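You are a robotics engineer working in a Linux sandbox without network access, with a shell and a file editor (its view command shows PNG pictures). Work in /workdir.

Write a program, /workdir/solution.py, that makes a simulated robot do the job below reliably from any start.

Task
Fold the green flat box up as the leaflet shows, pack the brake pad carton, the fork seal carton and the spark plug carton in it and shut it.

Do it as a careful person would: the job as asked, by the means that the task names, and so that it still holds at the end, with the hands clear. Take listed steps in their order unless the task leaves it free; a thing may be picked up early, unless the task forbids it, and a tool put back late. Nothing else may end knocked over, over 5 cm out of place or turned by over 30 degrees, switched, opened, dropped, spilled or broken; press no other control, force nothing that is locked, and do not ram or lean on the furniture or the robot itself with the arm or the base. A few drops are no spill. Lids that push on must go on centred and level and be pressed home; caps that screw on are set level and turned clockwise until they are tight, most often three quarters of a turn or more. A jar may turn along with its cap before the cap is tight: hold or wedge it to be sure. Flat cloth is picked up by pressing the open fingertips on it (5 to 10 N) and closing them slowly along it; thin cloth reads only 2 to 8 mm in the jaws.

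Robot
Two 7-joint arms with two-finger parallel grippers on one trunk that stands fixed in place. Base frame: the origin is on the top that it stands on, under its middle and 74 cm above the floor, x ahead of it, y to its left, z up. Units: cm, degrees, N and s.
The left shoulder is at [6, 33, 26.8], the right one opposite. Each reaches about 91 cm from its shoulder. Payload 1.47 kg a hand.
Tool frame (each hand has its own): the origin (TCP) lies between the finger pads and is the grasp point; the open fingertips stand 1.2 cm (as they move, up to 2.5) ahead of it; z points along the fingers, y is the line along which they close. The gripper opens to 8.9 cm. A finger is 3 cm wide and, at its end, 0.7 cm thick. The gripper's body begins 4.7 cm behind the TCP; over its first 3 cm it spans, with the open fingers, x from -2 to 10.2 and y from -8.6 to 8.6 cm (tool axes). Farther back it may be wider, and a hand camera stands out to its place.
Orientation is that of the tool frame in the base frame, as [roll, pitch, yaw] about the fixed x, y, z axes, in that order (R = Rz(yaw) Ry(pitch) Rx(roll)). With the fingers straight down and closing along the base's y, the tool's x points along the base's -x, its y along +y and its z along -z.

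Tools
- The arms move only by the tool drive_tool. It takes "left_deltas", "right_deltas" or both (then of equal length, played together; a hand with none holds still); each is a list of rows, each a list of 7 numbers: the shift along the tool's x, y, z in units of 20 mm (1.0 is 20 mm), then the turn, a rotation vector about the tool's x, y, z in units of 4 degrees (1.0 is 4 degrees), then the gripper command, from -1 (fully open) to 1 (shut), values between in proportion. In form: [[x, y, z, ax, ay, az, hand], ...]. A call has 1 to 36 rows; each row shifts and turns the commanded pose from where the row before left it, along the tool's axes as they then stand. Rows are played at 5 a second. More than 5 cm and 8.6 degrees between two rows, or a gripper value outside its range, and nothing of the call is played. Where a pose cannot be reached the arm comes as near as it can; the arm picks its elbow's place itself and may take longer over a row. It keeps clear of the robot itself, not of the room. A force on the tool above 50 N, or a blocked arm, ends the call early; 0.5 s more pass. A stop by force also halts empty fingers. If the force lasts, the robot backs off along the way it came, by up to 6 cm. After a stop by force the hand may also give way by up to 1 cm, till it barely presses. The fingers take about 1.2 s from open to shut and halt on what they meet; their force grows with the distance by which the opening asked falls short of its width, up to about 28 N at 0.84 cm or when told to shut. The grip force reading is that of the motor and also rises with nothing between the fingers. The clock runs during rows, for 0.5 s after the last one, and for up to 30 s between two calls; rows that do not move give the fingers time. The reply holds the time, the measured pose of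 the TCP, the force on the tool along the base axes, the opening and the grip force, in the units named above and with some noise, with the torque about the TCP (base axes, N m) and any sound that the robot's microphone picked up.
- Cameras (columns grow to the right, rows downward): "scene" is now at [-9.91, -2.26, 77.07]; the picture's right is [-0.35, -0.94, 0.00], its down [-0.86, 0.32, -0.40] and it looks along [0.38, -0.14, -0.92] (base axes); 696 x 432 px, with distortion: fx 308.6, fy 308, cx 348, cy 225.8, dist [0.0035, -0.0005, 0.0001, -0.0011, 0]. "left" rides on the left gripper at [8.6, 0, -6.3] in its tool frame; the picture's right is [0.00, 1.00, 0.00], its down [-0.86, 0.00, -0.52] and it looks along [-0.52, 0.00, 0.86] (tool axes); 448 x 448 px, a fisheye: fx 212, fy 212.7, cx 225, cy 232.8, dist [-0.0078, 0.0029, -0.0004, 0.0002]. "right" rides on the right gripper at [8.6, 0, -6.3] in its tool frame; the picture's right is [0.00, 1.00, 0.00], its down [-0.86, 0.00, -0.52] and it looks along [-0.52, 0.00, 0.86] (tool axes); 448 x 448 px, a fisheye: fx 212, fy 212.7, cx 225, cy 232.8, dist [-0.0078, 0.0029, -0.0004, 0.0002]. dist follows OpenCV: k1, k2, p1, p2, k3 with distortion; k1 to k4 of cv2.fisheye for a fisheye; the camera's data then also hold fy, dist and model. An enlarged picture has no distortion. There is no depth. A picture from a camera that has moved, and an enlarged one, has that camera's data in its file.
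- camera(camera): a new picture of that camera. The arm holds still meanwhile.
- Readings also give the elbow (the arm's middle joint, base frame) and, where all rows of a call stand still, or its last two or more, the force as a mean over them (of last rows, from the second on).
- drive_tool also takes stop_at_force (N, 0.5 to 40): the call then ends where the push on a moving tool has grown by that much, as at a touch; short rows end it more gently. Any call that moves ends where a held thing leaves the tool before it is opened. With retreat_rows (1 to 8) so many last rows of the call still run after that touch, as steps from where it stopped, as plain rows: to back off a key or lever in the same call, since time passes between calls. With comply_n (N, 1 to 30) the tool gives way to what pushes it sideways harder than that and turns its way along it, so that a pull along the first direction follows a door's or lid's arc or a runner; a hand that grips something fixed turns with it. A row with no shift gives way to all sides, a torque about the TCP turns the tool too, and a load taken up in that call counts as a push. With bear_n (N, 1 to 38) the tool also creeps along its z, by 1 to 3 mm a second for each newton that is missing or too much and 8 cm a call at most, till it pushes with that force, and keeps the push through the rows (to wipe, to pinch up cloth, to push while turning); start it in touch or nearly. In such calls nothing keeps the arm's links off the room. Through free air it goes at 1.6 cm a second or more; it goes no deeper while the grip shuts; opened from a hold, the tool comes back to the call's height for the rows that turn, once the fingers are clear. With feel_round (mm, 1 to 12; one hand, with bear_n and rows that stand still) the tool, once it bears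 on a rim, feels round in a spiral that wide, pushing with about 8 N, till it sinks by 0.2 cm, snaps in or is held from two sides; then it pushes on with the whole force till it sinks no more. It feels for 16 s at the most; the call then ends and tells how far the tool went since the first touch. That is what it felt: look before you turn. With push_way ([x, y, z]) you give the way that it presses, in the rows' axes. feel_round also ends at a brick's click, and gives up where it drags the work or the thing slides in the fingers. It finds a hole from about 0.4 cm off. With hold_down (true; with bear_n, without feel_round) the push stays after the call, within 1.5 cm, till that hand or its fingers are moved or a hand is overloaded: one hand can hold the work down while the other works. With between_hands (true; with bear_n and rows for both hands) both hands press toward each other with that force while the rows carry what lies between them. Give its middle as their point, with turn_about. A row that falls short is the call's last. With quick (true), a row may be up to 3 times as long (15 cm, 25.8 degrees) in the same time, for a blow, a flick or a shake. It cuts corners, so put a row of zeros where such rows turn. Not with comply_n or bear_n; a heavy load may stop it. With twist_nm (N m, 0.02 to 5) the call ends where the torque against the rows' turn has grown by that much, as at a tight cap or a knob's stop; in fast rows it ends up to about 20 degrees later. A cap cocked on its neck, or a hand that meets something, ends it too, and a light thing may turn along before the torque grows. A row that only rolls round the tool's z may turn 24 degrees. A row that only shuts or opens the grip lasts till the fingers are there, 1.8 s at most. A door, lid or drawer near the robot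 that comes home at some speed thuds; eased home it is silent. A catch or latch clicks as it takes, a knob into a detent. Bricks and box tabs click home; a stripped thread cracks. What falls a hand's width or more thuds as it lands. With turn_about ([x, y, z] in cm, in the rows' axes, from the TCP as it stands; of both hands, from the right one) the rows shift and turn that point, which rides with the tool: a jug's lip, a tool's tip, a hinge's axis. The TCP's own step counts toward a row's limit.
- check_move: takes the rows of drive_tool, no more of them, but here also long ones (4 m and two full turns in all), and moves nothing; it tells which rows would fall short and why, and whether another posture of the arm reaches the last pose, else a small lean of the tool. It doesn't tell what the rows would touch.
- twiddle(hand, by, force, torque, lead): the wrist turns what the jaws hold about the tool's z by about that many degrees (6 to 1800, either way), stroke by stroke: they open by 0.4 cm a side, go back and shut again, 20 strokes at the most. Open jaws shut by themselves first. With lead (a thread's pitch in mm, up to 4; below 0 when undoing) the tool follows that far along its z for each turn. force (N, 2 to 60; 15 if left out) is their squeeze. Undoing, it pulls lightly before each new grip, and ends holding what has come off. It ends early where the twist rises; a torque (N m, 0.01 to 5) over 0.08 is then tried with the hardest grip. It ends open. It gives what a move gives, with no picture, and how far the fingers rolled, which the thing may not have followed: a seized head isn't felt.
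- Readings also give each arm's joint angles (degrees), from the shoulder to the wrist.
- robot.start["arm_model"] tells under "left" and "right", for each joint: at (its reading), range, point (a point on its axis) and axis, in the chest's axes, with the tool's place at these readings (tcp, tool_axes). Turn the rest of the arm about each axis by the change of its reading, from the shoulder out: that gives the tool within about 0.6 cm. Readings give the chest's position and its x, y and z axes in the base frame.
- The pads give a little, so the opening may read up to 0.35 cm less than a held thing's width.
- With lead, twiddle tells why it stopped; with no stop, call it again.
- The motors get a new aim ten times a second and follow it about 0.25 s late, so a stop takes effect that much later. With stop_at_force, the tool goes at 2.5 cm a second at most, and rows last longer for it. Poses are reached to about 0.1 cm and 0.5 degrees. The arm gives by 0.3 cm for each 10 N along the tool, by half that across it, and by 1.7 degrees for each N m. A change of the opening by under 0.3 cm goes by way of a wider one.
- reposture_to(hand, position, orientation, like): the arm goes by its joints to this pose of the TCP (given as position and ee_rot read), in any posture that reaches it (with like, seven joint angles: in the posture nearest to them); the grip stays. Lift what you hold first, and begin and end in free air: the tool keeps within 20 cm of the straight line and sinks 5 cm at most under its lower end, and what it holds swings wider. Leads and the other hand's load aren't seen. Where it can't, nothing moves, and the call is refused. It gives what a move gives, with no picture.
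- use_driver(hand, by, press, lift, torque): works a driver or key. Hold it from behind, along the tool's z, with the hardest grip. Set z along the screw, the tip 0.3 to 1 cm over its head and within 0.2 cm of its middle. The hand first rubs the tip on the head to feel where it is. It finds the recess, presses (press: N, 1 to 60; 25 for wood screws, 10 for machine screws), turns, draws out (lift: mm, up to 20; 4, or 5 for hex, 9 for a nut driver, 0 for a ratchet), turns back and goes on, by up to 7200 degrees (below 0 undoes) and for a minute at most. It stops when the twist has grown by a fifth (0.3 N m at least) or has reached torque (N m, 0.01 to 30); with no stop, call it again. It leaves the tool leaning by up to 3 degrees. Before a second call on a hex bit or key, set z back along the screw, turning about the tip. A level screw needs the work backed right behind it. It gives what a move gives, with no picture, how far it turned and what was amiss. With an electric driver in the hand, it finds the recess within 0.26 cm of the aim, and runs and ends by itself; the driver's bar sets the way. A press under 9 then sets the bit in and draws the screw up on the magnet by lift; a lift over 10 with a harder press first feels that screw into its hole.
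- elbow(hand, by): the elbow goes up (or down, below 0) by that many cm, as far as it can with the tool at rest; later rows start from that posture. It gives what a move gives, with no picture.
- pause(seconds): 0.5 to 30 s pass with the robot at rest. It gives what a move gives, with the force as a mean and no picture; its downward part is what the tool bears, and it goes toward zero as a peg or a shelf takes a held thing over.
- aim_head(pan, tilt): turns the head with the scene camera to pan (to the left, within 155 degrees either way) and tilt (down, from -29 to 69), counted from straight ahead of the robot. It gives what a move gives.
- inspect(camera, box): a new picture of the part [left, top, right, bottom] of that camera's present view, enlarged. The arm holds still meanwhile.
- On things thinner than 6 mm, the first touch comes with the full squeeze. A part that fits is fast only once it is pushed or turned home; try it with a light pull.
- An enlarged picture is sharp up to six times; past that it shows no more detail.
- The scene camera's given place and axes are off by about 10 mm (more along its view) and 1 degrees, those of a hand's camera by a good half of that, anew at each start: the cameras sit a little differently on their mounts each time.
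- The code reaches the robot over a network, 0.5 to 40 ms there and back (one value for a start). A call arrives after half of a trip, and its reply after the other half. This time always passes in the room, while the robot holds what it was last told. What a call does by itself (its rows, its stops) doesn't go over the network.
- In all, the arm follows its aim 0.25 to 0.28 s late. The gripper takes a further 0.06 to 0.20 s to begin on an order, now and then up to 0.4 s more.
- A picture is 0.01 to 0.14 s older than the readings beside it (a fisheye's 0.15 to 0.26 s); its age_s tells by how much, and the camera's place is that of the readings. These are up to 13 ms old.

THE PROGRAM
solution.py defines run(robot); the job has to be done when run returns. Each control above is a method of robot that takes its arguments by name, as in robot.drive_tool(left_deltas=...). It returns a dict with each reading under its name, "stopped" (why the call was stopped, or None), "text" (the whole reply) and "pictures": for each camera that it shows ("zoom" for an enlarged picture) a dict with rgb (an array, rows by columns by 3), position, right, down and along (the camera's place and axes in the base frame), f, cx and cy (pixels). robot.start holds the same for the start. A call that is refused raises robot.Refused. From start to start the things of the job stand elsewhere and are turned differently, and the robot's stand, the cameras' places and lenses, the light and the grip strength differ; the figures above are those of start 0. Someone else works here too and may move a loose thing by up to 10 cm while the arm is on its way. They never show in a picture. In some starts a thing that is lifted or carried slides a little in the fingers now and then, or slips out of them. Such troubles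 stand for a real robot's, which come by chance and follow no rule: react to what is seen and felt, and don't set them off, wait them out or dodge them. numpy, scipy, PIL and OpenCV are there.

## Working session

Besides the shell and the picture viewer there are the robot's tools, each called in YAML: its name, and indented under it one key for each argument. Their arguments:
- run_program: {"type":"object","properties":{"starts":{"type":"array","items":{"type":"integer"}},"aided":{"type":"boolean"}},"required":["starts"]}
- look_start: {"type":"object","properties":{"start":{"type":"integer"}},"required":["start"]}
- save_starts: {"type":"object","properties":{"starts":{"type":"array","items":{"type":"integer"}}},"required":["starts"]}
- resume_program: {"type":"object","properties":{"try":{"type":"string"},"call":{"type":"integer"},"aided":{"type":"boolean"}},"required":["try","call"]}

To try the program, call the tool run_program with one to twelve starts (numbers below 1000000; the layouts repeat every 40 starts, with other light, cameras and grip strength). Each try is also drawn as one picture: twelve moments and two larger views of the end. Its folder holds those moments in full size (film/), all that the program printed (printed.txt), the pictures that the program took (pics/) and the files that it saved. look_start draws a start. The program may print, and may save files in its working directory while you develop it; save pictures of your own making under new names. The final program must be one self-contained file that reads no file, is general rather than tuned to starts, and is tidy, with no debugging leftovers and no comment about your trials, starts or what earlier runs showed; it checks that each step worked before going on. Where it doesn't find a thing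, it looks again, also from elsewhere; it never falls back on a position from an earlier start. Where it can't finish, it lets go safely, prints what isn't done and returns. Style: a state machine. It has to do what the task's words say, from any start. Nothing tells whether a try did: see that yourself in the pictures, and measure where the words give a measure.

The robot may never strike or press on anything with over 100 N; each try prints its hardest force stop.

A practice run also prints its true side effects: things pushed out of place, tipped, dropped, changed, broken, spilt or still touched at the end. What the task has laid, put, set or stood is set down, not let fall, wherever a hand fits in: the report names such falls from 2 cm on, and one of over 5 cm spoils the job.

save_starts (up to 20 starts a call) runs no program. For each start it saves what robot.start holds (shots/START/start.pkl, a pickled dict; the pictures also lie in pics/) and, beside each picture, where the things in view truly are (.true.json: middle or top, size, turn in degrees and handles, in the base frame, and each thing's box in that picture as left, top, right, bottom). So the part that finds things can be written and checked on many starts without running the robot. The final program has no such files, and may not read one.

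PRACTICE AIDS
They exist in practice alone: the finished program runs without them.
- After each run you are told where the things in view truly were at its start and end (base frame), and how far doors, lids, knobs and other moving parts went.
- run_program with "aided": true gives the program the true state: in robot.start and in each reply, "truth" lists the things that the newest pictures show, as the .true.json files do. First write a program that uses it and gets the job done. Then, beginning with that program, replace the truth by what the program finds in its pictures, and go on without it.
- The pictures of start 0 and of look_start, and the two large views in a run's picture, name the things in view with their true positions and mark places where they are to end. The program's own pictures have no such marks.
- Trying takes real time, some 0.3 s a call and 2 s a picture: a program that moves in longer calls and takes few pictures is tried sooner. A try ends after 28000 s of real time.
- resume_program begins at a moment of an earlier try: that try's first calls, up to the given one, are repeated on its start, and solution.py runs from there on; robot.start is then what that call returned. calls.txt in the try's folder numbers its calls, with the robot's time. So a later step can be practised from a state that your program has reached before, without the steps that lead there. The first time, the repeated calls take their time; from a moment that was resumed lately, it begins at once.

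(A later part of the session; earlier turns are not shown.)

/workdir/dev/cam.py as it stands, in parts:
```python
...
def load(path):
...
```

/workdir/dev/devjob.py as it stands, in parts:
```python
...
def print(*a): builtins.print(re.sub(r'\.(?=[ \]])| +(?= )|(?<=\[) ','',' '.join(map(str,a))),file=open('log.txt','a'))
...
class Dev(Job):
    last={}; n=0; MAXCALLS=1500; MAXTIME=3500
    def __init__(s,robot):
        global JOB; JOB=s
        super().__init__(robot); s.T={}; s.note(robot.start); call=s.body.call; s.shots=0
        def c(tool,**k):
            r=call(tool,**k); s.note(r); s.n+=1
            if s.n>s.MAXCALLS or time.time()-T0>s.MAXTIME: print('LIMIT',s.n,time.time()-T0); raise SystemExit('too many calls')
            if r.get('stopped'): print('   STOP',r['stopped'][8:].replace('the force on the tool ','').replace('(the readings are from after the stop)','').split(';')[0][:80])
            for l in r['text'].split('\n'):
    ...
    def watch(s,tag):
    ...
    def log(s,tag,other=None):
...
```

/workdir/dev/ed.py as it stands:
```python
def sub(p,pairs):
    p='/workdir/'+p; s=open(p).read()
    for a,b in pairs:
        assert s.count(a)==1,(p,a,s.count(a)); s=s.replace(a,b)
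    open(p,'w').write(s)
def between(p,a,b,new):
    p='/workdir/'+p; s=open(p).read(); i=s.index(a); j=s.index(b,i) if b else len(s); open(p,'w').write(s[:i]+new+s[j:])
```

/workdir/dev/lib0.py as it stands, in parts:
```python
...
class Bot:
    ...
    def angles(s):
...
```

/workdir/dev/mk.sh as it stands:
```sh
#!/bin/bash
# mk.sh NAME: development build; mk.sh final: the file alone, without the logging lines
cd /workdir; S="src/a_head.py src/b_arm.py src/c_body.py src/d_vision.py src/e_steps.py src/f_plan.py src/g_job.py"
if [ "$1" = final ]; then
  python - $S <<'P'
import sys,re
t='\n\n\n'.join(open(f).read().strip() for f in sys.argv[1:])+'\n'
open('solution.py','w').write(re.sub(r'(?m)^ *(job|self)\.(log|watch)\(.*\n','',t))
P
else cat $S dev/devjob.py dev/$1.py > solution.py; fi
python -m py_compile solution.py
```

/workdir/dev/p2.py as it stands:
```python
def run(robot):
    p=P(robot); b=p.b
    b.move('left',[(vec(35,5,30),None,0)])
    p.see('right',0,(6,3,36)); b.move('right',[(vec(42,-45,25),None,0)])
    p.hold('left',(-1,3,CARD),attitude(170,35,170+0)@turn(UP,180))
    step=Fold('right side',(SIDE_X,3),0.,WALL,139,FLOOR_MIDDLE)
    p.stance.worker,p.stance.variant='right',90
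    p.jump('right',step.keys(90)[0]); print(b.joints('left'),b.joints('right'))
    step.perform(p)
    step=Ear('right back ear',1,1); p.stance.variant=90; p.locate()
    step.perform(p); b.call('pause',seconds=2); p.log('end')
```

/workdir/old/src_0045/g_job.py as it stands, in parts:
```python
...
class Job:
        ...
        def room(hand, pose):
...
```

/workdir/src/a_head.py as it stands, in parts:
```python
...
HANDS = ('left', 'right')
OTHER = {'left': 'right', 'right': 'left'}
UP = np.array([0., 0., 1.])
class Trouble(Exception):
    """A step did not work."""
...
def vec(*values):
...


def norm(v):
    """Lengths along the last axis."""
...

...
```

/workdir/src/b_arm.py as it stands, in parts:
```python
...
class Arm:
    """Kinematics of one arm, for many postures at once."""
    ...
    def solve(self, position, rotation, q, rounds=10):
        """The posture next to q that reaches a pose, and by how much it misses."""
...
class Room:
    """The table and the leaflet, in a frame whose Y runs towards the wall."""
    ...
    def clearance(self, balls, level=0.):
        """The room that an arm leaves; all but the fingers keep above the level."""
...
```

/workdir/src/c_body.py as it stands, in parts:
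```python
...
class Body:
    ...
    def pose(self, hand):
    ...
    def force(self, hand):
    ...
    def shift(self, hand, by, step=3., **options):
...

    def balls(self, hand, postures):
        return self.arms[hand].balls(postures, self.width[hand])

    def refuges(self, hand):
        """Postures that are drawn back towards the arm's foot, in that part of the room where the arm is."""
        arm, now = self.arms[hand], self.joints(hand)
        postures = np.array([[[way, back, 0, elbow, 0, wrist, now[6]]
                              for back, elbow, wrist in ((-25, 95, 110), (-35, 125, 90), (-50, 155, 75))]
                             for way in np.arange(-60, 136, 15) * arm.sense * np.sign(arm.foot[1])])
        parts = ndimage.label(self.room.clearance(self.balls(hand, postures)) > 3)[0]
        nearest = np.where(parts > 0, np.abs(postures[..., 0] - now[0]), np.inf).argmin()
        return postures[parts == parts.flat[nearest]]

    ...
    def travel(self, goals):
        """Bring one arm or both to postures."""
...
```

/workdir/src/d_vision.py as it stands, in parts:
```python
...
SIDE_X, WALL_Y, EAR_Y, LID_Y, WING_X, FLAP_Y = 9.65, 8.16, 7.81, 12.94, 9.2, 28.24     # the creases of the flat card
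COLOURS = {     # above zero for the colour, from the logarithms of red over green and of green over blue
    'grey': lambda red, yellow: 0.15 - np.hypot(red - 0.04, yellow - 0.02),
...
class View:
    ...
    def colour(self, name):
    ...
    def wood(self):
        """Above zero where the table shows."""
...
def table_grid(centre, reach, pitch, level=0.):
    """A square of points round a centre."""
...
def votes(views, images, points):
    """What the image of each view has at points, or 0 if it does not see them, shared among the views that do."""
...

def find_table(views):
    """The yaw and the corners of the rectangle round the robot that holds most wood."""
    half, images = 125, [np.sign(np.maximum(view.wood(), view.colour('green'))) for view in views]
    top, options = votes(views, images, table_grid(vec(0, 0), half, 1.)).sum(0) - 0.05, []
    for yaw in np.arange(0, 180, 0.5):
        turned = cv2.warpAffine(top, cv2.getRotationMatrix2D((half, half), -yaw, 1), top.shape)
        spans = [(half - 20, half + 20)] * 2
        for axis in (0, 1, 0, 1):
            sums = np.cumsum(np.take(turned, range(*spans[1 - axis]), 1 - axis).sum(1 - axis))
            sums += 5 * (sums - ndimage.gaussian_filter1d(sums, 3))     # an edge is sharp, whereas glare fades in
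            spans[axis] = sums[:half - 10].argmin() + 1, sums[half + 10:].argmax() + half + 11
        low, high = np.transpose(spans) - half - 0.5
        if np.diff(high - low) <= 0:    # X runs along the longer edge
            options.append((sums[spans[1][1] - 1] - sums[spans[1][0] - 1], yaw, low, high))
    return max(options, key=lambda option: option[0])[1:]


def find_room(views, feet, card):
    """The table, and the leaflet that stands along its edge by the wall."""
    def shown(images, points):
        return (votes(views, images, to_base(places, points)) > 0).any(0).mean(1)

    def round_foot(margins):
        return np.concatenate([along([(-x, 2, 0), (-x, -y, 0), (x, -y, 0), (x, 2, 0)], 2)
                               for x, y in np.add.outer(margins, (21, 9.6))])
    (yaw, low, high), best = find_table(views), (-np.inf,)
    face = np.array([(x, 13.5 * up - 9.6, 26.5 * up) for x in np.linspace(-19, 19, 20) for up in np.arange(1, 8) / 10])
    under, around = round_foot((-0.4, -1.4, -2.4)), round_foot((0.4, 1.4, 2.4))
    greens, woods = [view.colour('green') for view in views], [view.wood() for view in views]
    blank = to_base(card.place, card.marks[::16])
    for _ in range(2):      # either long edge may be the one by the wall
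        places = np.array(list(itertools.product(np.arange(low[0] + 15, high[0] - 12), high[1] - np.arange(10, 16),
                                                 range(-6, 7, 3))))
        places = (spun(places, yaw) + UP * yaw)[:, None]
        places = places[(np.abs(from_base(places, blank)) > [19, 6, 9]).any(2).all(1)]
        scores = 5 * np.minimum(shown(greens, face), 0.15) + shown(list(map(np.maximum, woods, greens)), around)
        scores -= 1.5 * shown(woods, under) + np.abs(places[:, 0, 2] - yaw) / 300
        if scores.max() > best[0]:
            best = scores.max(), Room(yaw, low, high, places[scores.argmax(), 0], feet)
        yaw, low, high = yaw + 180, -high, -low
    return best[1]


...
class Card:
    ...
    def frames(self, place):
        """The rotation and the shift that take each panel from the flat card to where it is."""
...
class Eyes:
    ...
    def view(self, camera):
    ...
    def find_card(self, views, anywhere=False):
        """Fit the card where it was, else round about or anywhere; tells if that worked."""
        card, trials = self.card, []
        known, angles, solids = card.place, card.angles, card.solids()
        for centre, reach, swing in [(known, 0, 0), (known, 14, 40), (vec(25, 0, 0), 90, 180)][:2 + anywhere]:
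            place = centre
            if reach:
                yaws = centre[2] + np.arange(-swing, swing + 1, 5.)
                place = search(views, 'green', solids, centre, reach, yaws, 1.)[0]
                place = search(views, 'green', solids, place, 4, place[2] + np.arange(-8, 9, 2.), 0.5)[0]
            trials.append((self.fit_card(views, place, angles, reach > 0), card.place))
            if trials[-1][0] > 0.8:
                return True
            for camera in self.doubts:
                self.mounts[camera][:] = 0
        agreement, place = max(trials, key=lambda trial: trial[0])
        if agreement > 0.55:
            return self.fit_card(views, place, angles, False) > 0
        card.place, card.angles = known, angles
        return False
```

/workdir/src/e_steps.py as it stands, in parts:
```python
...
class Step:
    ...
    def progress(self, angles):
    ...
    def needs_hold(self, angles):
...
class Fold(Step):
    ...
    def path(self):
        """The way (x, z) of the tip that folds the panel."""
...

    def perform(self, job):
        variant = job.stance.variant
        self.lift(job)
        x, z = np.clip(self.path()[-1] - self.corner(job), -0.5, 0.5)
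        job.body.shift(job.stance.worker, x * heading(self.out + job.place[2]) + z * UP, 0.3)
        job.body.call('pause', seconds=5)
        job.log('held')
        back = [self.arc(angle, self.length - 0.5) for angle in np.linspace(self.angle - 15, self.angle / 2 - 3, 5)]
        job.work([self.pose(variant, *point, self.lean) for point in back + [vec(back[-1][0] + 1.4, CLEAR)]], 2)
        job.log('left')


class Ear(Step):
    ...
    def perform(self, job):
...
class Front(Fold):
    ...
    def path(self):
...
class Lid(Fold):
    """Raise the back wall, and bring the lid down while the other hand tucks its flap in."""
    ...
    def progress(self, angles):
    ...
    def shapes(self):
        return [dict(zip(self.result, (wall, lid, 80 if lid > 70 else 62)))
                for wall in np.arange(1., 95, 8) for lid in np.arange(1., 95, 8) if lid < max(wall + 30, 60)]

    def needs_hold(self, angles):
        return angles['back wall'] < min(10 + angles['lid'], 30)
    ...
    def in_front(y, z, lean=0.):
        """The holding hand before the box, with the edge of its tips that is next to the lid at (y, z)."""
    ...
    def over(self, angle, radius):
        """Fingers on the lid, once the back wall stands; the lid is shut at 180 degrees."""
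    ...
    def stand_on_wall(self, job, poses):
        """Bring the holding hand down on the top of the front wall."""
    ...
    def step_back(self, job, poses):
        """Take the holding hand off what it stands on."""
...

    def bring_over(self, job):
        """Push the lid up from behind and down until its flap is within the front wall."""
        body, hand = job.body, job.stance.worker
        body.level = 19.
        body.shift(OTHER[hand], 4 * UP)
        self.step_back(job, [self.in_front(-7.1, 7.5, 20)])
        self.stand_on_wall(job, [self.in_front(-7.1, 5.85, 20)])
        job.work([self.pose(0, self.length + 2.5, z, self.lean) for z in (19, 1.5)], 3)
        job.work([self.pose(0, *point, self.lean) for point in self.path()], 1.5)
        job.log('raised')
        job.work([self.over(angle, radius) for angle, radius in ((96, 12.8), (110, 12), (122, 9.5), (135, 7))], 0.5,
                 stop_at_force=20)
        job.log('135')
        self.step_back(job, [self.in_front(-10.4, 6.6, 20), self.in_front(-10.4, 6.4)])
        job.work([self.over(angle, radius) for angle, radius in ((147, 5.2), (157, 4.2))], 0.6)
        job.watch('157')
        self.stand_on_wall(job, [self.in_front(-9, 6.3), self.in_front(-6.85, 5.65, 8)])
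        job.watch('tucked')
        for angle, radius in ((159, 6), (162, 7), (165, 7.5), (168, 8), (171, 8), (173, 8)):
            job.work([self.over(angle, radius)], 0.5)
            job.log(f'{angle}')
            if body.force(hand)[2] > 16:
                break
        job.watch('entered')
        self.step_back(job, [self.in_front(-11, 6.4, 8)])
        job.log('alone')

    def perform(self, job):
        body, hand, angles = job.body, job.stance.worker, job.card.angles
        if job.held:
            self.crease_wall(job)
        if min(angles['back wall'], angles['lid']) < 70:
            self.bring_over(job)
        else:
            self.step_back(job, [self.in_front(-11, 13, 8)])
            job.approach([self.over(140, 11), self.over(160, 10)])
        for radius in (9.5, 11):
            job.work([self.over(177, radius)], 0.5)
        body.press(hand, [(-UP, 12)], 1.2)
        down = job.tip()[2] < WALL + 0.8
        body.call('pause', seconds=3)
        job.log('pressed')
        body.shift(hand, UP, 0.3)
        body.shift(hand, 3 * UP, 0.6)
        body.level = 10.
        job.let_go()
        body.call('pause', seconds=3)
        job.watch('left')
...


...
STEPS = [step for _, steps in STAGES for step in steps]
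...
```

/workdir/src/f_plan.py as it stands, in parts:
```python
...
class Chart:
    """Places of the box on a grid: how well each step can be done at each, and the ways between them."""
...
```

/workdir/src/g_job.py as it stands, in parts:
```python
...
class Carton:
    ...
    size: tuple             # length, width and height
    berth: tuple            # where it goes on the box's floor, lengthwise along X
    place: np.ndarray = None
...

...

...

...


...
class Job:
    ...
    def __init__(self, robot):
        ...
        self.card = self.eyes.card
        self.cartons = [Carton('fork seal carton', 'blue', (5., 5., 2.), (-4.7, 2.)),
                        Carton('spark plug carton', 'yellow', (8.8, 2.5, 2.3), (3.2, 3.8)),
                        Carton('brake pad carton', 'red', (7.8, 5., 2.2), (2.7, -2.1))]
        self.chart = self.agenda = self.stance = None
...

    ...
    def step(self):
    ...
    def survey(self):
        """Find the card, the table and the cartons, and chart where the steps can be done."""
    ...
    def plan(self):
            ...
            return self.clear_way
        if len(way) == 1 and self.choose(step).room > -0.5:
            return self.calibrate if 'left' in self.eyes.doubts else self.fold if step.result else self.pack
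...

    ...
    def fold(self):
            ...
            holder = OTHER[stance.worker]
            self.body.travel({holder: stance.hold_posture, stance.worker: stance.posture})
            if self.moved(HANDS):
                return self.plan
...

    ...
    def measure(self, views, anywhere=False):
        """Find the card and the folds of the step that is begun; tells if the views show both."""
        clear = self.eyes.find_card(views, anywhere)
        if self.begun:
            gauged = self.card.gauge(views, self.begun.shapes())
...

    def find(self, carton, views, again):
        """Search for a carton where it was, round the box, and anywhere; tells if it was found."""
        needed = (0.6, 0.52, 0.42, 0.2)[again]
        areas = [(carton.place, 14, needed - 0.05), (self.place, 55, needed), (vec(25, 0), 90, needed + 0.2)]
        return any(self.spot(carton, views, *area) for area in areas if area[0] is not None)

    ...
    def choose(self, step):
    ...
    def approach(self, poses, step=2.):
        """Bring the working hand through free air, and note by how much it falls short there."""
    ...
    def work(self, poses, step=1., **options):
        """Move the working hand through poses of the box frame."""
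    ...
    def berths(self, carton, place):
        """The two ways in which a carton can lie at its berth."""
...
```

```bash
cd /workdir; export OMP_NUM_THREADS=1 OPENBLAS_NUM_THREADS=1; python - <<'E'
import sys; sys.path.insert(0,'dev')
from ed import *
between('src/d_vision.py','def find_table','def find_room','''def find_table(views):
    """The yaw and the corners of the rectangle round the robot that holds most wood and has the sharpest edges."""
    half, images = 125, [np.sign(np.maximum(view.wood(), view.colour('green'))) for view in views]
    top, options = votes(views, images, table_grid(vec(0, 0), half, 1.)).sum(0) - 0.05, []
    lows, highs = np.mgrid[:half - 10, half + 10:2 * half].reshape(2, -1)
    for yaw in np.arange(0, 180, 0.5):
        turned = cv2.warpAffine(top, cv2.getRotationMatrix2D((half, half), -yaw, 1), top.shape)
        spans = [(half - 20, half + 20)] * 2
        for axis in (0, 1, 0, 1):
            sums = np.cumsum(np.take(turned, range(*spans[1 - axis]), 1 - axis).mean(1 - axis))
            sums += 12 * (sums - ndimage.gaussian_filter1d(sums, 3))    # an edge is sharp, whereas glare fades in
            merits = sums[highs] - sums[lows] - np.clip(2 * np.abs(highs - lows - TABLE[axis]) - 3, 0, 10)
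            spans[axis] = lows[merits.argmax()] + 1, highs[merits.argmax()] + 1
        low, high = np.transpose(spans) - half - 0.5
        if np.diff(high - low) <= 0:    # X runs along the longer edge
            options.append((merits.max() * (high[0] - low[0]), yaw, low, high))
    return max(options, key=lambda option: option[0])[1:]


''')
sub('src/d_vision.py',[("COLOURS = {","TABLE = 158, 80     # its likely length and depth, which count where an edge is hard to see\nCOLOURS = {"),
("""        for centre, reach, swing in [(known, 0, 0), (known, 14, 40), (vec(25, 0, 0), 90, 180)][:2 + anywhere]:
""","""        widest = vec(25, 0, known[2]), 90, 85 if any(angles.values()) else 180     # a shut box looks alike both ways
        for centre, reach, swing in [(known, 0, 0), (known, 14, 40), widest][:2 + anywhere]:
""")])
sub('src/c_body.py',[("""        parts = ndimage.label(self.room.clearance(self.balls(hand, postures)) > 3)[0]
""","""        parts, count = ndimage.label(self.room.clearance(self.balls(hand, postures)) > 3)
        if not count:
            raise Trouble(f'the {hand} arm has no room to draw back')
""")])
sub('src/g_job.py',[
("    berth: tuple            # where","    sure: float             # so well it has to show, to be told from other things of its colour\n    berth: tuple            # where"),
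("(5., 5., 2.), (","(5., 5., 2.), 0.73, ("),("(8.8, 2.5, 2.3), (","(8.8, 2.5, 2.3), 0.38, ("),("(7.8, 5., 2.2), (","(7.8, 5., 2.2), 0.5, ("),
("""        needed = (0.6, 0.52, 0.42, 0.2)[again]
        areas = [(carton.place, 14, needed - 0.05), (self.place, 55, needed), (vec(25, 0), 90, needed + 0.2)]
""","""        near, far, farthest = vec(min(carton.sure, 0.55), carton.sure, carton.sure + 0.2) * (1, 0.87, 0.7, 0.35)[again]
        areas = [(carton.place, 14, near), (self.place, 55, far), (vec(25, 0), 90, farthest)]
"""),
("""        clear = self.eyes.find_card(views, anywhere)
        if self.begun:""","""        clear = self.eyes.find_card(views, anywhere and not self.begun)
        if self.begun:"""),
("""        if len(way) == 1 and self.choose(step).room > -0.5:""","""        if (len(way) == 1 or not step.needs_hold(self.card.angles)) and self.choose(step).room > -0.5:"""),
])
between('src/e_steps.py','    def bring_over','    def perform(self, job):\n        body, hand, angles','''    def bring_over(self, job):
        """Push the lid up from behind until it leans over the box."""
        body, bent = job.body, job.card.angles['lid']
        body.level = 19.
        body.shift(OTHER[job.stance.worker], 4 * UP)
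        self.step_back(job, [self.in_front(-7.1, 7.5, 20)])
        self.stand_on_wall(job, [self.in_front(-7.1, 5.85, 20)])
        job.work([self.pose(0, self.length + 2.5, z, self.lean) for z in (19, 1.5)], 3)
        if bent < 28:
            job.work([self.pose(0, *point, self.lean) for point in self.path()], 1.5)
            onwards = (96, 12.8), (110, 12), (122, 9.5), (135, 7)
        else:   # the back wall has to stand first, or the wings meet the back ears
            job.work([self.pose(0, x, z, self.lean + 10) for x, z in ((5, 2), (2, 3), (0.5, 3.8), (0.5, 4.8))])
            onwards = [(min(bent, 45) + angle, radius) for angle, radius in ((80, 1), (92, 3), (97, 5), (100, 7))]
        job.log('raised')
        job.work([self.over(*point) for point in onwards], 0.5, stop_at_force=20)
        job.log('135')

    def tuck(self, job):
        """Lower the lid while the other hand bends the flap in; tells if the flap got within the front wall."""
        self.step_back(job, [self.in_front(-10.4, 6.6, 20), self.in_front(-10.4, 6.4)])
        job.approach([self.over(147, 6.5), self.over(154, 6.2)], 0.6)
        job.work([self.over(159, 6)], 0.3)
        job.watch('157')
        self.stand_on_wall(job, [self.in_front(-9, 6.3), self.in_front(-6.85, 5.65, 8)])
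        job.watch('tucked')
        for angle, radius in ((162, 6), (165, 6.1), (168, 6.3), (171, 6.6), (174, 7)):
            job.work([self.over(angle, radius)], 0.3)
            job.log(f'{angle}')
            if norm(job.body.force(job.stance.worker)) > 20:
                break
        job.watch('entered')
        if angle < 168:
            job.work([self.over(155, 6), self.over(140, 6.5), self.over(110, 8)], 0.6)
        self.step_back(job, [self.in_front(-11, 6.4, 8)])
        job.log('alone')
        return angle >= 168

''')
sub('src/e_steps.py',[("""            self.bring_over(job)
        else:""","""            self.bring_over(job)
            if not self.tuck(job):
                raise Trouble('the flap of the lid is caught')
        else:""")])
E
grep -nE "==" runs/069_start68/log.txt | sed -n '19,26p' | cut -c1-120; grep -nE "fit#" runs/069_start68/log.txt | awk -F: '$1>200 && $1<216' | cut -c1-100
cat > dev/lid.py <<'E'
def restore(robot,src):
    import glob
    j=Dev(robot); S=pickle.load(open(f'/workdir/runs/{src}/survey.pkl','rb'))
    d=next(d for d in (pickle.load(open(f,'rb')) for f in sorted(glob.glob(f'/workdir/runs/{src}/shot*.pkl'))) if 'cartons' in d['done'])
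    j.body.arms={h:Arm(d['model'],h) for h in HANDS}
    j.body.room=Room(*S['room'],[a.foot for a in j.body.arms.values()])
    for k in j.eyes.mounts: j.eyes.mounts[k][:]=d['mounts'][k]
    for h in HANDS: del j.eyes.doubts[h]
    j.card.place=d['place']; j.card.angles=d['angles']; j.done=[s for s in STEPS if s.name in d['done']]
    for c in j.cartons: c.packed=c.boxed=True; c.place=j.berths(c,j.place)[0]
    j.chart=Chart(j.body,j.place); j.survey=j.plan
    return j
def run(robot):
    import traceback
    src,*opts=open('/tmp/lidopts').read().split()
    try:
        j=restore(robot,src)
        if 'twice' in opts:
            tuck=Lid.tuck; n=[0]
            def t(s,job):
                n[0]+=1
                if n[0]>1: return tuck(s,job)
                s.step_back(job, [s.in_front(-10.4, 6.6, 20), s.in_front(-10.4, 6.4)])
                job.work([s.over(147, 6.5), s.over(162, 6)], 0.6); job.log('fake')
                job.work([s.over(155, 6), s.over(140, 6.5), s.over(110, 8)], 0.6); job.log('off'); return False
            Lid.tuck=t
        j.run()
    except Exception: print(traceback.format_exc()); raise
E
echo 069_start68 > /tmp/lidopts; bash dev/mk.sh lid; (timeout 570 python /tmp/p2.py > /tmp/p2b.out &)
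```

```text
187:t852 r1801 #584 == pack cartons [35.4 -27.4 -1.3] 
194:t892 r1861 #611 == pack cartons [35.5 -27.4 -1.2] 
201:t926 r1914 #638 == pack cartons [35.2 -27.4 -1.2] 
208:t966 r1968 #666 == pack cartons [35.4 -27.5 -1.2] 
209:t966 r1968 #666 == fold lid [35.4 -27.5 -1.2] 
235:t1065 r2199 #734 == slide lid [35.6 -31.6 -4.6] [35.4 -27.2 -1.4]
242:t1119 r2280 #755 == slide lid [36.5 -32.2 -2.7] [35.4 -27.2 -1.4]
249:t1162 r2350 #774 == slide lid [37 -32.4 -1.3] [35.4 -27.2 -1.4]
204: fit#110 n1 q0.84 err[0 0] -0.2
210: fit#114 n2 q0.84 err[0.1 -0.2] -0.2
211: fit#116 n2 q0.83 err[0 -0.2] -0.1
```

resume_program:
  try: "069_start68"
  call: 666
  aided: true

```text
start 68: the program ran to its end; ended at 1109 s after 76 calls; force stops 3, the hardest at 53 N; side effects: none; picture: runs/071_start68/film.png
truly, at the start (base frame, cm): green flat box middle [40.9, -57.1, 0.2], turned -51.0 degrees; brake pad carton middle [33.7, -19.4, 1.1], turned -40.0 degrees; green flat box inside top [41.0, -56.9, 0.3], turned -51.0 degrees; fork seal carton middle [40.5, -12.6, 1.0], turned -65.0 degrees; spark plug carton middle [44.0, -25.7, 1.2], turned -132.0 degrees; green flat box left side middle [33.3, -47.6, 0.2], turned to 0.0 degrees (shut 90.0, open 0.0); green flat box left front ear middle [24.9, -54.4, 0.2], turned to -0.0 degrees (shut 90.0, open 0.0); green flat box front wall middle [32.6, -63.7, 0.2], turned to -0.0 degrees (shut 90.0, open 0.0); green flat box wall top middle [30.5, -65.4, 0.2], turned to -0.0 degrees (shut 90.0, open 0.0); green flat box left back ear middle [41.5, -41.1, 0.2], turned to 0.0 degrees (shut 90.0, open 0.0); green flat box back wall middle [49.1, -50.4, 0.2], turned to -0.0 degrees (shut 90.0, open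 0.0); green flat box inner wall middle [28.4, -67.1, 0.2], turned to -0.0 degrees (shut 90.0, open 0.0); green flat box right side middle [48.4, -66.5, 0.2], turned to 0.0 degrees (shut 90.0, open 0.0); green flat box right front ear middle [40.0, -73.2, 0.2], turned to -0.0 degrees (shut 90.0, open 0.0); green flat box right back ear middle [56.6, -59.9, 0.2], turned to 0.0 degrees (shut 90.0, open 0.0); green flat box left lid wing middle [50.3, -35.3, 0.2], turned to 0.0 degrees (shut 90.0, open 0.0)
truly, at the end (base frame, cm): green flat box inside top [32.5, -29.2, 0.3], turned -1.0 degrees; green flat box wall top middle [32.4, -37.2, 4.9], turned to 94.4 degrees (shut 90.0, open 0.0); green flat box front wall middle [32.4, -37.5, 2.6], turned to 89.4 degrees (shut 90.0, open 0.0); green flat box inner wall middle [32.4, -36.8, 2.5], turned to 84.8 degrees (shut 90.0, open 0.0); green flat box left side middle [22.8, -29.3, 2.6], turned to 89.7 degrees (shut 90.0, open 0.0); green flat box lid middle [32.5, -28.7, 4.6], turned to 94.7 degrees (shut 90.0, open 0.0); green flat box right side middle [42.2, -29.4, 2.6], turned to 89.7 degrees (shut 90.0, open 0.0); green flat box back wall middle [32.6, -21.1, 2.6], turned to 87.8 degrees (shut 90.0, open 0.0)
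truly, parts that move: green flat box left side turns from 90 (shut) to 0 (open) degrees: 0 at the start, 0 to 148 on the way, 89.7 at the end; green flat box left front ear turns from 90 (shut) to 0 (open) degrees: -0 at the start, -33.2 to 149.2 on the way, 89.6 at the end; green flat box front wall turns from 90 (shut) to 0 (open) degrees: -0 at the start, -0 to 90.6 on the way, 89.4 at the end; green flat box wall top turns from 90 (shut) to 0 (open) degrees: -0 at the start, -0 to 97.2 on the way, 94.4 at the end; green flat box left back ear turns from 90 (shut) to 0 (open) degrees: 0 at the start, -33.1 to 160.8 on the way, 91.6 at the end; green flat box back wall turns from 90 (shut) to 0 (open) degrees: -0 at the start, -0.2 to 90.6 on the way, 87.8 at the end; green flat box inner wall turns from 90 (shut) to 0 (open) degrees: -0 at the start, -1.1 to 109 on the way, 84.8 at the end; green flat box right side turns from 90 (shut) to 0 (open) degrees: 0 at the start, 0 to 142.3 on the way, 89.7 at the end
```

```bash
cd /workdir; grep -v "fit#" runs/071_start68/log.txt | cut -c1-150; awk '{print $5,$6}' /tmp/p2b.out | sort | uniq -c | tr '\n' ' '; grep -E "^(66|2066|2035|16) " /tmp/p2b.out
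```

```text
t959 r1417 #0 == slide lid [35.4 -27.5 -1.2] [32.4 -27.5 -1.2]
t1007 r1468 #12 == fold lid [32.4 -27.4 -1.1] 
 pinched t1027 l tip[9.2 20.4 1.5] F[1 -3 1] H[-2 1 16] w0.3 | d[0.1 -0.3] FW=89 IW=85 LBE=92 LFE=90 LLW=95 LS=90 LF=60 RBE=92 RFE=90 RLW=90 RS=90 WT=
 wall t1033 l tip[9.3 15.5 10.1] F[1 4 -2] H[-2 -0 16] w0.3 | d[0.1 -0.3] BW=50 L=-7
 let go t1038 l tip[8.9 15.3 17 ] F[1 1 -1] H[-1 0 16] w3.2 | d[0.1 -0.3] BW=15 L=-1
 on wall[0.2 -7.2 5.5] t1044 l tip[8.9 15.3 17.1] F[-1 -0 -0] H[-3 0 14] w3.2 | d[0.1 -0.3] 
 raised t1053 l tip[-0.1 11.5 17.2] F[0 0 -1] H[-4 0 13] | d[0.2 -0.3] BW=76 L=10
 135 t1059 l tip[0 4.7 9.6] F[0 0 2] H[-3 -1 13] | d[0.2 -0.3] BW=91 L=43
 157 t1064 l tip[-0 4 6.9] F[-0 0 3] H[0 0 0] | d[0.2 -0.3] L=67
 on wall[0.1 -6.9 5.2] t1069 l tip[-0 4.1 6.9] F[-0 2 4] H[-2 -1 12] | d[0.2 -0.3] LF=101
 tucked t1069 l tip[-0 4.1 6.9] F[-0 2 4] H[-2 -1 12] | d[0.2 -0.3] 
 162 t1070 l tip[-0 4 6.8] F[-1 3 7] H[-1 1 12] | d[0.2 -0.3] 
 165 t1070 l tip[-0 3.9 6.6] F[-1 4 6] H[-1 -1 12] | d[0.2 -0.3] L=69 LF=104
 168 t1071 l tip[-0 3.8 6.3] F[-1 4 5] H[-1 -0 11] | d[0.2 -0.3] L=73 LF=107
 171 t1072 l tip[-0 3.4 6.2] F[-0 5 6] H[-1 -1 14] | d[0.2 -0.3] L=75
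 174 t1073 l tip[0 3.1 6.2] F[1 7 9] H[-1 -1 12] | d[0.2 -0.3] 
 entered t1073 l tip[0 3.1 6.2] F[1 7 9] H[-1 -1 12] | d[0.2 -0.3] 
 alone t1075 l tip[-0 2.9 6.1] F[1 3 5] H[-0 0 -0] | d[0.1 -0.5] L=78 LF=97
 pressed t1085 l tip[-0 -1.4 5.2] F[-1 4 12] H[0 -0 0] | d[0.1 -1.9] L=92 LF=88
 left t1094 l tip[-0.1 -1.4 13.6] F[0 -0 -0] H[-1 -1 0] | d[0.1 -1.9] BW=88 L=95 LF=85
 gauge True BW 89/88 L 89/95 LF 80/85
t1095 r1661 #74 == finish lid [32.6 -29.5 -0.7] 
      1 -25.5] [159       1 [157 79]       1 [157 80]       5 [158 79]      20 [158 80]       4 [158 81]       1 [158 82]      10 [159 80]       3 [159 81]       1 [160 81] 16 90.0 [-115.5 -46.5] [158 80] L c15 b98/0x y84/0x r90/0x
66 315.0 [-55.5 -27.5] [159 80] L[0.3 -0.4] c9 b93/0x y47/0x r82/16x
2035 315.0 [-64.5 -26.5] [157 79] L c9 b86/14x y89/14 r83/0x
2066 315.0 [-55.5 -27.5] [158 80] L[0.3 -0.4] c7 b96/7x y84/0x r87/0x
```

```bash
cd /workdir; python - <<'E'
import sys; sys.path.insert(0,'dev')
from ed import *
sub('src/e_steps.py',[("""                raise Trouble('the flap of the lid is caught')
""","""                raise Trouble('the flap of the lid is caught')
            job.work([self.over(178, 7)], 0.3)
            job.log('178')
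""")])
E
echo 069_start68 twice > /tmp/lidopts; bash dev/mk.sh lid
```

```text
(no output)
```

resume_program:
  try: "069_start68"
  call: 666
  aided: true

```text
start 68: the program ran to its end; ended at 1273 s after 154 calls; force stops 0; side effects: none; picture: runs/072_start68/film.png
truly, at the start (base frame, cm): green flat box middle [40.9, -57.1, 0.2], turned -51.0 degrees; brake pad carton middle [33.7, -19.4, 1.1], turned -40.0 degrees; green flat box inside top [41.0, -56.9, 0.3], turned -51.0 degrees; fork seal carton middle [40.5, -12.6, 1.0], turned -65.0 degrees; spark plug carton middle [44.0, -25.7, 1.2], turned -132.0 degrees; green flat box left side middle [33.3, -47.6, 0.2], turned to 0.0 degrees (shut 90.0, open 0.0); green flat box left front ear middle [24.9, -54.4, 0.2], turned to -0.0 degrees (shut 90.0, open 0.0); green flat box front wall middle [32.6, -63.7, 0.2], turned to -0.0 degrees (shut 90.0, open 0.0); green flat box wall top middle [30.5, -65.4, 0.2], turned to -0.0 degrees (shut 90.0, open 0.0); green flat box left back ear middle [41.5, -41.1, 0.2], turned to 0.0 degrees (shut 90.0, open 0.0); green flat box back wall middle [49.1, -50.4, 0.2], turned to -0.0 degrees (shut 90.0, open 0.0); green flat box inner wall middle [28.4, -67.1, 0.2], turned to -0.0 degrees (shut 90.0, open 0.0); green flat box right side middle [48.4, -66.5, 0.2], turned to 0.0 degrees (shut 90.0, open 0.0); green flat box right front ear middle [40.0, -73.2, 0.2], turned to -0.0 degrees (shut 90.0, open 0.0); green flat box right back ear middle [56.6, -59.9, 0.2], turned to 0.0 degrees (shut 90.0, open 0.0); green flat box left lid wing middle [50.3, -35.3, 0.2], turned to 0.0 degrees (shut 90.0, open 0.0)
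truly, at the end (base frame, cm): green flat box inside top [32.5, -28.3, 0.3], turned -2.0 degrees; green flat box wall top middle [32.1, -36.3, 4.9], turned to 94.3 degrees (shut 90.0, open 0.0); green flat box front wall middle [32.1, -36.7, 2.6], turned to 89.4 degrees (shut 90.0, open 0.0); green flat box inner wall middle [32.1, -36.0, 2.5], turned to 84.9 degrees (shut 90.0, open 0.0); green flat box left side middle [22.8, -28.1, 2.6], turned to 89.7 degrees (shut 90.0, open 0.0); green flat box left lid wing middle [23.4, -27.6, 2.8], turned to 94.8 degrees (shut 90.0, open 0.0); green flat box lid middle [32.5, -27.8, 4.6], turned to 94.9 degrees (shut 90.0, open 0.0); green flat box right lid wing middle [41.7, -28.4, 2.8], turned to 90.0 degrees (shut 90.0, open 0.0); green flat box right side middle [42.1, -28.9, 2.6], turned to 89.7 degrees (shut 90.0, open 0.0); green flat box back wall middle [32.8, -20.2, 2.6], turned to 87.5 degrees (shut 90.0, open 0.0)
truly, parts that move: green flat box left side turns from 90 (shut) to 0 (open) degrees: 0 at the start, 0 to 89.7 on the way, 89.7 at the end; green flat box left front ear turns from 90 (shut) to 0 (open) degrees: -0 at the start, -0 to -0 on the way, -0 at the end; green flat box front wall turns from 90 (shut) to 0 (open) degrees: -0 at the start, -0 to 89.5 on the way, 89.4 at the end; green flat box wall top turns from 90 (shut) to 0 (open) degrees: -0 at the start, -0 to 94.5 on the way, 94.3 at the end; green flat box left back ear turns from 90 (shut) to 0 (open) degrees: 0 at the start, 0 to 93 on the way, 89.4 at the end; green flat box back wall turns from 90 (shut) to 0 (open) degrees: -0 at the start, -0 to 90.7 on the way, 87.5 at the end; green flat box inner wall turns from 90 (shut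) to 0 (open) degrees: -0 at the start, -0 to 84.9 on the way, 84.9 at the end; green flat box right side turns from 90 (shut) to 0 (open) degrees: 0 at the start, 0 to 89.7 on the way, 89.7 at the end
```

```bash
cd /workdir; grep -v "fit#" runs/072_start68/log.txt | tail -n +8 | cut -c1-140
```

```text
 135 t1062 l tip[-0 4.7 9.6] F[1 1 2] H[-4 -1 13] | d[0.1 -0.3] BW=91 L=43
 fake t1066 l tip[-0.1 3.8 6.7] F[1 0 2] H[0 -0 -0] | d[0.1 -0.3] L=70
 off t1069 l tip[-0.1 6.9 12.2] F[-0 1 1] H[0 -0 0] | d[0.1 -0.3] BW=73 L=44
fold: the flap of the lid is caught
 gauge True BW 65/47 L 9/31 LF 62/60
t1082 r257 #63 == fold lid [32.7 -27.4 -1.1] 
fold: the box is not where it was
 gauge True BW 9/21 L 33/20 LF 62/49
t1139 r366 #90 == fold lid [33 -27.3 -2.2] 
 pinched t1192 l tip[9.2 18.3 6.3] F[-2 -0 0] H[0 1 17] w0.3 | d[0.1 -0.3] BW=12 L=25 LF=49 RLW=88
 wall t1196 l tip[9.2 15.3 10.2] F[1 1 -5] H[-1 0 17] w0.3 | d[0.1 -0.3] BW=59 L=-15
 let go t1201 l tip[9.5 15.4 17.1] F[-0 -0 0] H[-0 1 16] w3.2 | d[0.1 -0.3] BW=15 L=-1
 on wall[0 -7.2 5.5] t1207 l tip[9.5 15.4 17.1] F[-0 0 0] H[-4 1 13] w3.2 | d[0.1 -0.3] 
 raised t1216 l tip[0.2 11.6 17.2] F[1 -0 0] H[-2 -1 12] | d[0.1 -0.3] BW=66 L=23 LF=58
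 135 t1222 l tip[0.1 4.8 9.7] F[1 1 2] H[-2 -1 10] | d[0.1 -0.3] BW=91 L=42
 157 t1227 l tip[-0.2 4 6.7] F[0 0 1] H[-0 0 -0] | d[0.1 -0.3] L=69
 on wall[0.1 -6.8 5.2] t1231 l tip[-0.1 4 6.8] F[1 2 4] H[-5 -2 14] | d[0.1 -0.3] LF=104
 tucked t1231 l tip[-0.1 4 6.8] F[1 2 4] H[-5 -2 14] | d[0.1 -0.3] 
 162 t1232 l tip[-0.1 3.9 6.6] F[-2 4 6] H[-5 -2 14] | d[0.1 -0.3] LF=106
 165 t1233 l tip[-0.1 3.8 6.3] F[-1 5 6] H[-5 -2 14] | d[0.1 -0.3] L=73 LF=109
 168 t1234 l tip[0 3.5 6.2] F[-1 4 5] H[-4 -1 13] | d[0.1 -0.3] L=74
 171 t1235 l tip[0.1 3.1 6.3] F[-1 6 7] H[-5 -2 14] | d[0.1 -0.3] 
 174 t1236 l tip[0.1 2.7 6.3] F[-0 8 11] H[-5 -2 15] | d[0.1 -0.3] L=76 LF=111
 entered t1236 l tip[0.1 2.7 6.3] F[-0 8 11] H[-5 -2 15] | d[0.1 -0.3] 
 alone t1237 l tip[0 2.5 6 ] F[2 2 4] H[0 1 -0] | d[-0 -0.5] L=81 LF=96
 178 t1238 l tip[0 2.4 5.7] F[0 1 3] H[-1 -1 0] | d[-0 -0.5] L=86 LF=94
 pressed t1248 l tip[0 -1.7 5.1] F[-1 2 13] H[1 -0 -0] | d[-0 -0.5] LBE=90 L=93 LF=87 RBE=90
 left t1257 l tip[-0.1 -1.4 13.7] F[0 -1 0] H[0 0 1] | d[-0 -0.5] BW=88 L=95 LF=85
 gauge True BW 89/88 L 89/95 LF 80/85
t1258 r582 #152 == finish lid [32.5 -28.5 -2.5] 
```

```bash
cd /workdir; python - <<'E'
import sys; sys.path.insert(0,'dev')
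from ed import *
sub('src/e_steps.py',[("""                for wall in np.arange(1., 95, 8) for lid in np.arange(1., 95, 8) if lid < max(wall + 30, 60)]
""","""                for wall in np.arange(1., 95, 8) for lid in np.arange(1., 95, 8)
                if (lid < 60 if wall < 55 else 45 < lid < wall + 30)]     # sprung back, or held by the wings
"""),
("""        body, bent = job.body, job.card.angles['lid']
""","""        body, slope = job.body, min(self.progress(job.card.angles), 92)
"""),("if bent < 28:","if slope < 72:"),
("""        else:   # the back wall has to stand first, or the wings meet the back ears
""","""        else:   # with a set in the lid's crease, the back wall has to stand first, or the wings meet the back ears
"""),
("[(min(bent, 45) + angle, radius) for angle, radius in ((80, 1), (92, 3), (97, 5), (100, 7))]","(slope + 33, 1), (slope + 45, 3), (slope + 50, 5), (slope + 55, 7)")])
sub('src/g_job.py',[("""            self.body.travel({holder: stance.hold_posture, stance.worker: stance.posture})
""","""            self.body.travel({holder: self.body.raised(holder, stance.hold_posture),
                              stance.worker: self.body.raised(stance.worker, stance.posture)})
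""")])
sub('src/c_body.py',[("""    def balls(self, hand, postures):
""",'''    def raised(self, hand, posture):
        """A posture with the hand lifted if that is needed to keep it above the box."""
        position, rotation = self.arms[hand].frames(posture)[:2]
        return self.arms[hand].solve(position + UP * max(0, self.level + 4 - position[2]), rotation, posture)[0]

    def balls(self, hand, postures):
''')])
E
bash dev/mk.sh lid
```

```text
(no output)
```

resume_program:
  try: "069_start68"
  call: 666
  aided: true

```text
start 68: the program ran to its end; ended at 1226 s after 134 calls; force stops 0; side effects: none; picture: runs/073_start68/film.png
truly, at the start (base frame, cm): green flat box middle [40.9, -57.1, 0.2], turned -51.0 degrees; brake pad carton middle [33.7, -19.4, 1.1], turned -40.0 degrees; green flat box inside top [41.0, -56.9, 0.3], turned -51.0 degrees; fork seal carton middle [40.5, -12.6, 1.0], turned -65.0 degrees; spark plug carton middle [44.0, -25.7, 1.2], turned -132.0 degrees; green flat box left side middle [33.3, -47.6, 0.2], turned to 0.0 degrees (shut 90.0, open 0.0); green flat box left front ear middle [24.9, -54.4, 0.2], turned to -0.0 degrees (shut 90.0, open 0.0); green flat box front wall middle [32.6, -63.7, 0.2], turned to -0.0 degrees (shut 90.0, open 0.0); green flat box wall top middle [30.5, -65.4, 0.2], turned to -0.0 degrees (shut 90.0, open 0.0); green flat box left back ear middle [41.5, -41.1, 0.2], turned to 0.0 degrees (shut 90.0, open 0.0); green flat box back wall middle [49.1, -50.4, 0.2], turned to -0.0 degrees (shut 90.0, open 0.0); green flat box inner wall middle [28.4, -67.1, 0.2], turned to -0.0 degrees (shut 90.0, open 0.0); green flat box right side middle [48.4, -66.5, 0.2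], turned to 0.0 degrees (shut 90.0, open 0.0); green flat box right front ear middle [40.0, -73.2, 0.2], turned to -0.0 degrees (shut 90.0, open 0.0); green flat box right back ear middle [56.6, -59.9, 0.2], turned to 0.0 degrees (shut 90.0, open 0.0); green flat box left lid wing middle [50.3, -35.3, 0.2], turned to 0.0 degrees (shut 90.0, open 0.0)
truly, at the end (base frame, cm): green flat box inside top [32.6, -27.8, 0.3], turned -1.0 degrees; green flat box wall top middle [32.5, -35.8, 4.9], turned to 94.2 degrees (shut 90.0, open 0.0); green flat box front wall middle [32.4, -36.2, 2.6], turned to 89.4 degrees (shut 90.0, open 0.0); green flat box inner wall middle [32.5, -35.4, 2.5], turned to 85.0 degrees (shut 90.0, open 0.0); green flat box left side middle [23.0, -27.8, 2.6], turned to 89.7 degrees (shut 90.0, open 0.0); green flat box left lid wing middle [23.6, -27.3, 2.8], turned to 94.7 degrees (shut 90.0, open 0.0); green flat box lid middle [32.6, -27.3, 4.6], turned to 94.9 degrees (shut 90.0, open 0.0); green flat box right side middle [42.3, -28.2, 2.6], turned to 89.7 degrees (shut 90.0, open 0.0); green flat box back wall middle [32.8, -19.7, 2.6], turned to 87.5 degrees (shut 90.0, open 0.0)
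truly, parts that move: green flat box left side turns from 90 (shut) to 0 (open) degrees: 0 at the start, 0 to 89.7 on the way, 89.7 at the end; green flat box left front ear turns from 90 (shut) to 0 (open) degrees: -0 at the start, -0 to -0 on the way, -0 at the end; green flat box front wall turns from 90 (shut) to 0 (open) degrees: -0 at the start, -0 to 89.6 on the way, 89.4 at the end; green flat box wall top turns from 90 (shut) to 0 (open) degrees: -0 at the start, -0 to 94.5 on the way, 94.2 at the end; green flat box left back ear turns from 90 (shut) to 0 (open) degrees: 0 at the start, 0 to 92.2 on the way, 89.4 at the end; green flat box back wall turns from 90 (shut) to 0 (open) degrees: -0 at the start, -0 to 90.6 on the way, 87.5 at the end; green flat box inner wall turns from 90 (shut) to 0 (open) degrees: -0 at the start, -0 to 85 on the way, 85 at the end; green flat box right side turns from 90 (shut) to 0 (open) degrees: 0 at the start, 0 to 89.8 on the way, 89.7 at the end
```

```bash
cd /workdir; cat runs/073_start68/log.txt | sed -n '/fake/,$p' | cut -c1-130
```

```text
 fake t1069 l tip[0.2 3.9 6.5] F[-1 -2 2] H[0 -0 -0] | d[0.2 -0.2] L=71
 off t1072 l tip[0 6.9 12 ] F[-0 0 -0] H[1 0 -0] | d[0.2 -0.2] BW=73 L=45
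fold: the flap of the lid is caught
 fit#12 n6 q0.41 err[-0.2 -0.3] -0.5
 fit#12 n6 q0.09 [33.4 -29.6 -46.7] err[-1.9 0.7] -45.7
 gauge False BW 16/47 L -1/32 LF 64/60
 fit#12 n6 q0.41 err[-0.2 -0.3] -0.5
 fit#12 n6 q0.09 [33.4 -29.6 -46.7] err[-1.9 0.7] -45.7
 fit#12 n6 q0.00 [96.5 -24.1 83.4] err[-11 63] 84.4
 fit#18 n6 q0.60 err[-0.2 -0.6] -0.0
 fit#18 n6 q0.18 [34.9 -26.6 -48.1] err[-0.7 -2.4] -47.1
 fit#18 n6 q0.60 err[-0.2 -0.6] -0.0
 gauge True BW 49/47 L 33/32 LF 62/60
 fit#18 n6 q0.95 err[-0.3 -0.5] 0.2
t1131 r328 #81 == fold lid [32.9 -27.2 -0.8] 
 fit#20 n2 q0.93 err[-0.1 -0.2] -0.2
 fit#22 n2 q0.90 err[-0 -0.2] -0.3
 on wall[-0 -7.1 5.5] t1164 l tip[9.2 24 23.4] F[0 -0 1] H[-4 -0 14] | d[-0 -0.2] BW=47 L=32
 raised t1173 l tip[-0 10.1 4.2] F[-0 1 -1] H[-2 -1 12] | d[-0 -0.2] t1 BW=81
 135 t1177 l tip[-0 4.8 9.7] F[-1 1 1] H[-1 -1 11] | d[-0 -0.2] BW=87 L=47
 157 t1182 l tip[0.1 4.1 6.8] F[0 0 2] H[0 -0 1] | d[-0 -0.2] BW=91 L=68
 on wall[0.1 -6.8 5.2] t1186 l tip[0.1 4.1 6.9] F[-1 2 3] H[-7 -0 14] | d[-0 -0.2] LF=102
 tucked t1186 l tip[0.1 4.1 6.9] F[-1 2 3] H[-7 -0 14] | d[-0 -0.2] 
 162 t1187 l tip[0.1 4.1 6.8] F[-1 4 6] H[-6 0 14] | d[-0 -0.2] 
 165 t1188 l tip[0.1 4 6.5] F[0 5 6] H[-7 -0 13] | d[-0 -0.2] L=70 LF=106
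 168 t1189 l tip[0.1 3.8 6.3] F[1 5 5] H[-7 0 14] | d[-0 -0.2] L=73 LF=107
 171 t1190 l tip[0.1 3.4 6.3] F[-0 6 7] H[-6 -1 14] | d[-0 -0.3] L=75
 174 t1191 l tip[0.2 2.9 6.3] F[-1 7 8] H[-5 -1 13] | d[-0 -0.3] 
 entered t1191 l tip[0.2 2.9 6.3] F[-1 7 8] H[-5 -1 13] | d[-0 -0.3] 
 alone t1193 l tip[0.2 2.8 6.2] F[0 3 4] H[-1 -0 0] | d[-0 -0.4] L=78 LF=97
 178 t1193 l tip[0.2 2.7 5.9] F[2 1 4] H[-0 -0 -0] | d[-0 -0.4] L=83 LF=95
 pressed t1203 l tip[0 -1.4 5.1] F[-2 1 10] H[0 -1 -0] | d[-0 -0.5] BW=89 LBE=90 L=94 LF=86 RBE=89
 left t1212 l tip[-0.2 -1.2 13.7] F[-0 1 0] H[-1 -0 -0] | d[-0 -0.5] 
 fit#26 n2 q0.91 err[-0.1 0 ] -0.4
 gauge True BW 89/88 L 89/95 LF 80/85
 fit#26 n2 q0.90 err[-0.2 0 ] -0.4
t1213 r472 #132 == finish lid [32.8 -28 -1.4] 
```

```bash
cd /workdir; export OMP_NUM_THREADS=1 OPENBLAS_NUM_THREADS=1; python - <<'E'
import sys; sys.path.insert(0,'dev')
from ed import *
sub('src/e_steps.py',[("""        job.log('raised')
""","""        job.log('raised')
        job.card.angles.update({'back wall': 48., 'lid': 30.})      # where they would spring back to
""")])
E
bash dev/mk.sh final; awk 'length>120' solution.py; wc -l solution.py; timeout 280 python dev/fake.py 8 2>&1 | tail -3 | cut -c1-300; bash dev/mk.sh none; sed -i 's/MAXTIME=3500/MAXTIME=5000/' dev/devjob.py; bash dev/mk.sh none
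```

```text
2192 solution.py
start 8 [ 45. -57. -42.] chart 44s: f:r[15.  9.] s:r[27. 24.] b:l[15. 21.] ->[ 36. -39. -42.].++++++ RS(4). ->[ 33. -12. -32.] LS(3). LFE(3). LBE(4). RBE(4). ->[ 33. -36. -12.] RFE(4). FW(3). LLW(4). RLW(4). LF(5). ->[ 33. -27.  -2.] f:l s:r b:l L(4). | done 12 robot 699s calls 322 cpu 62s []
```

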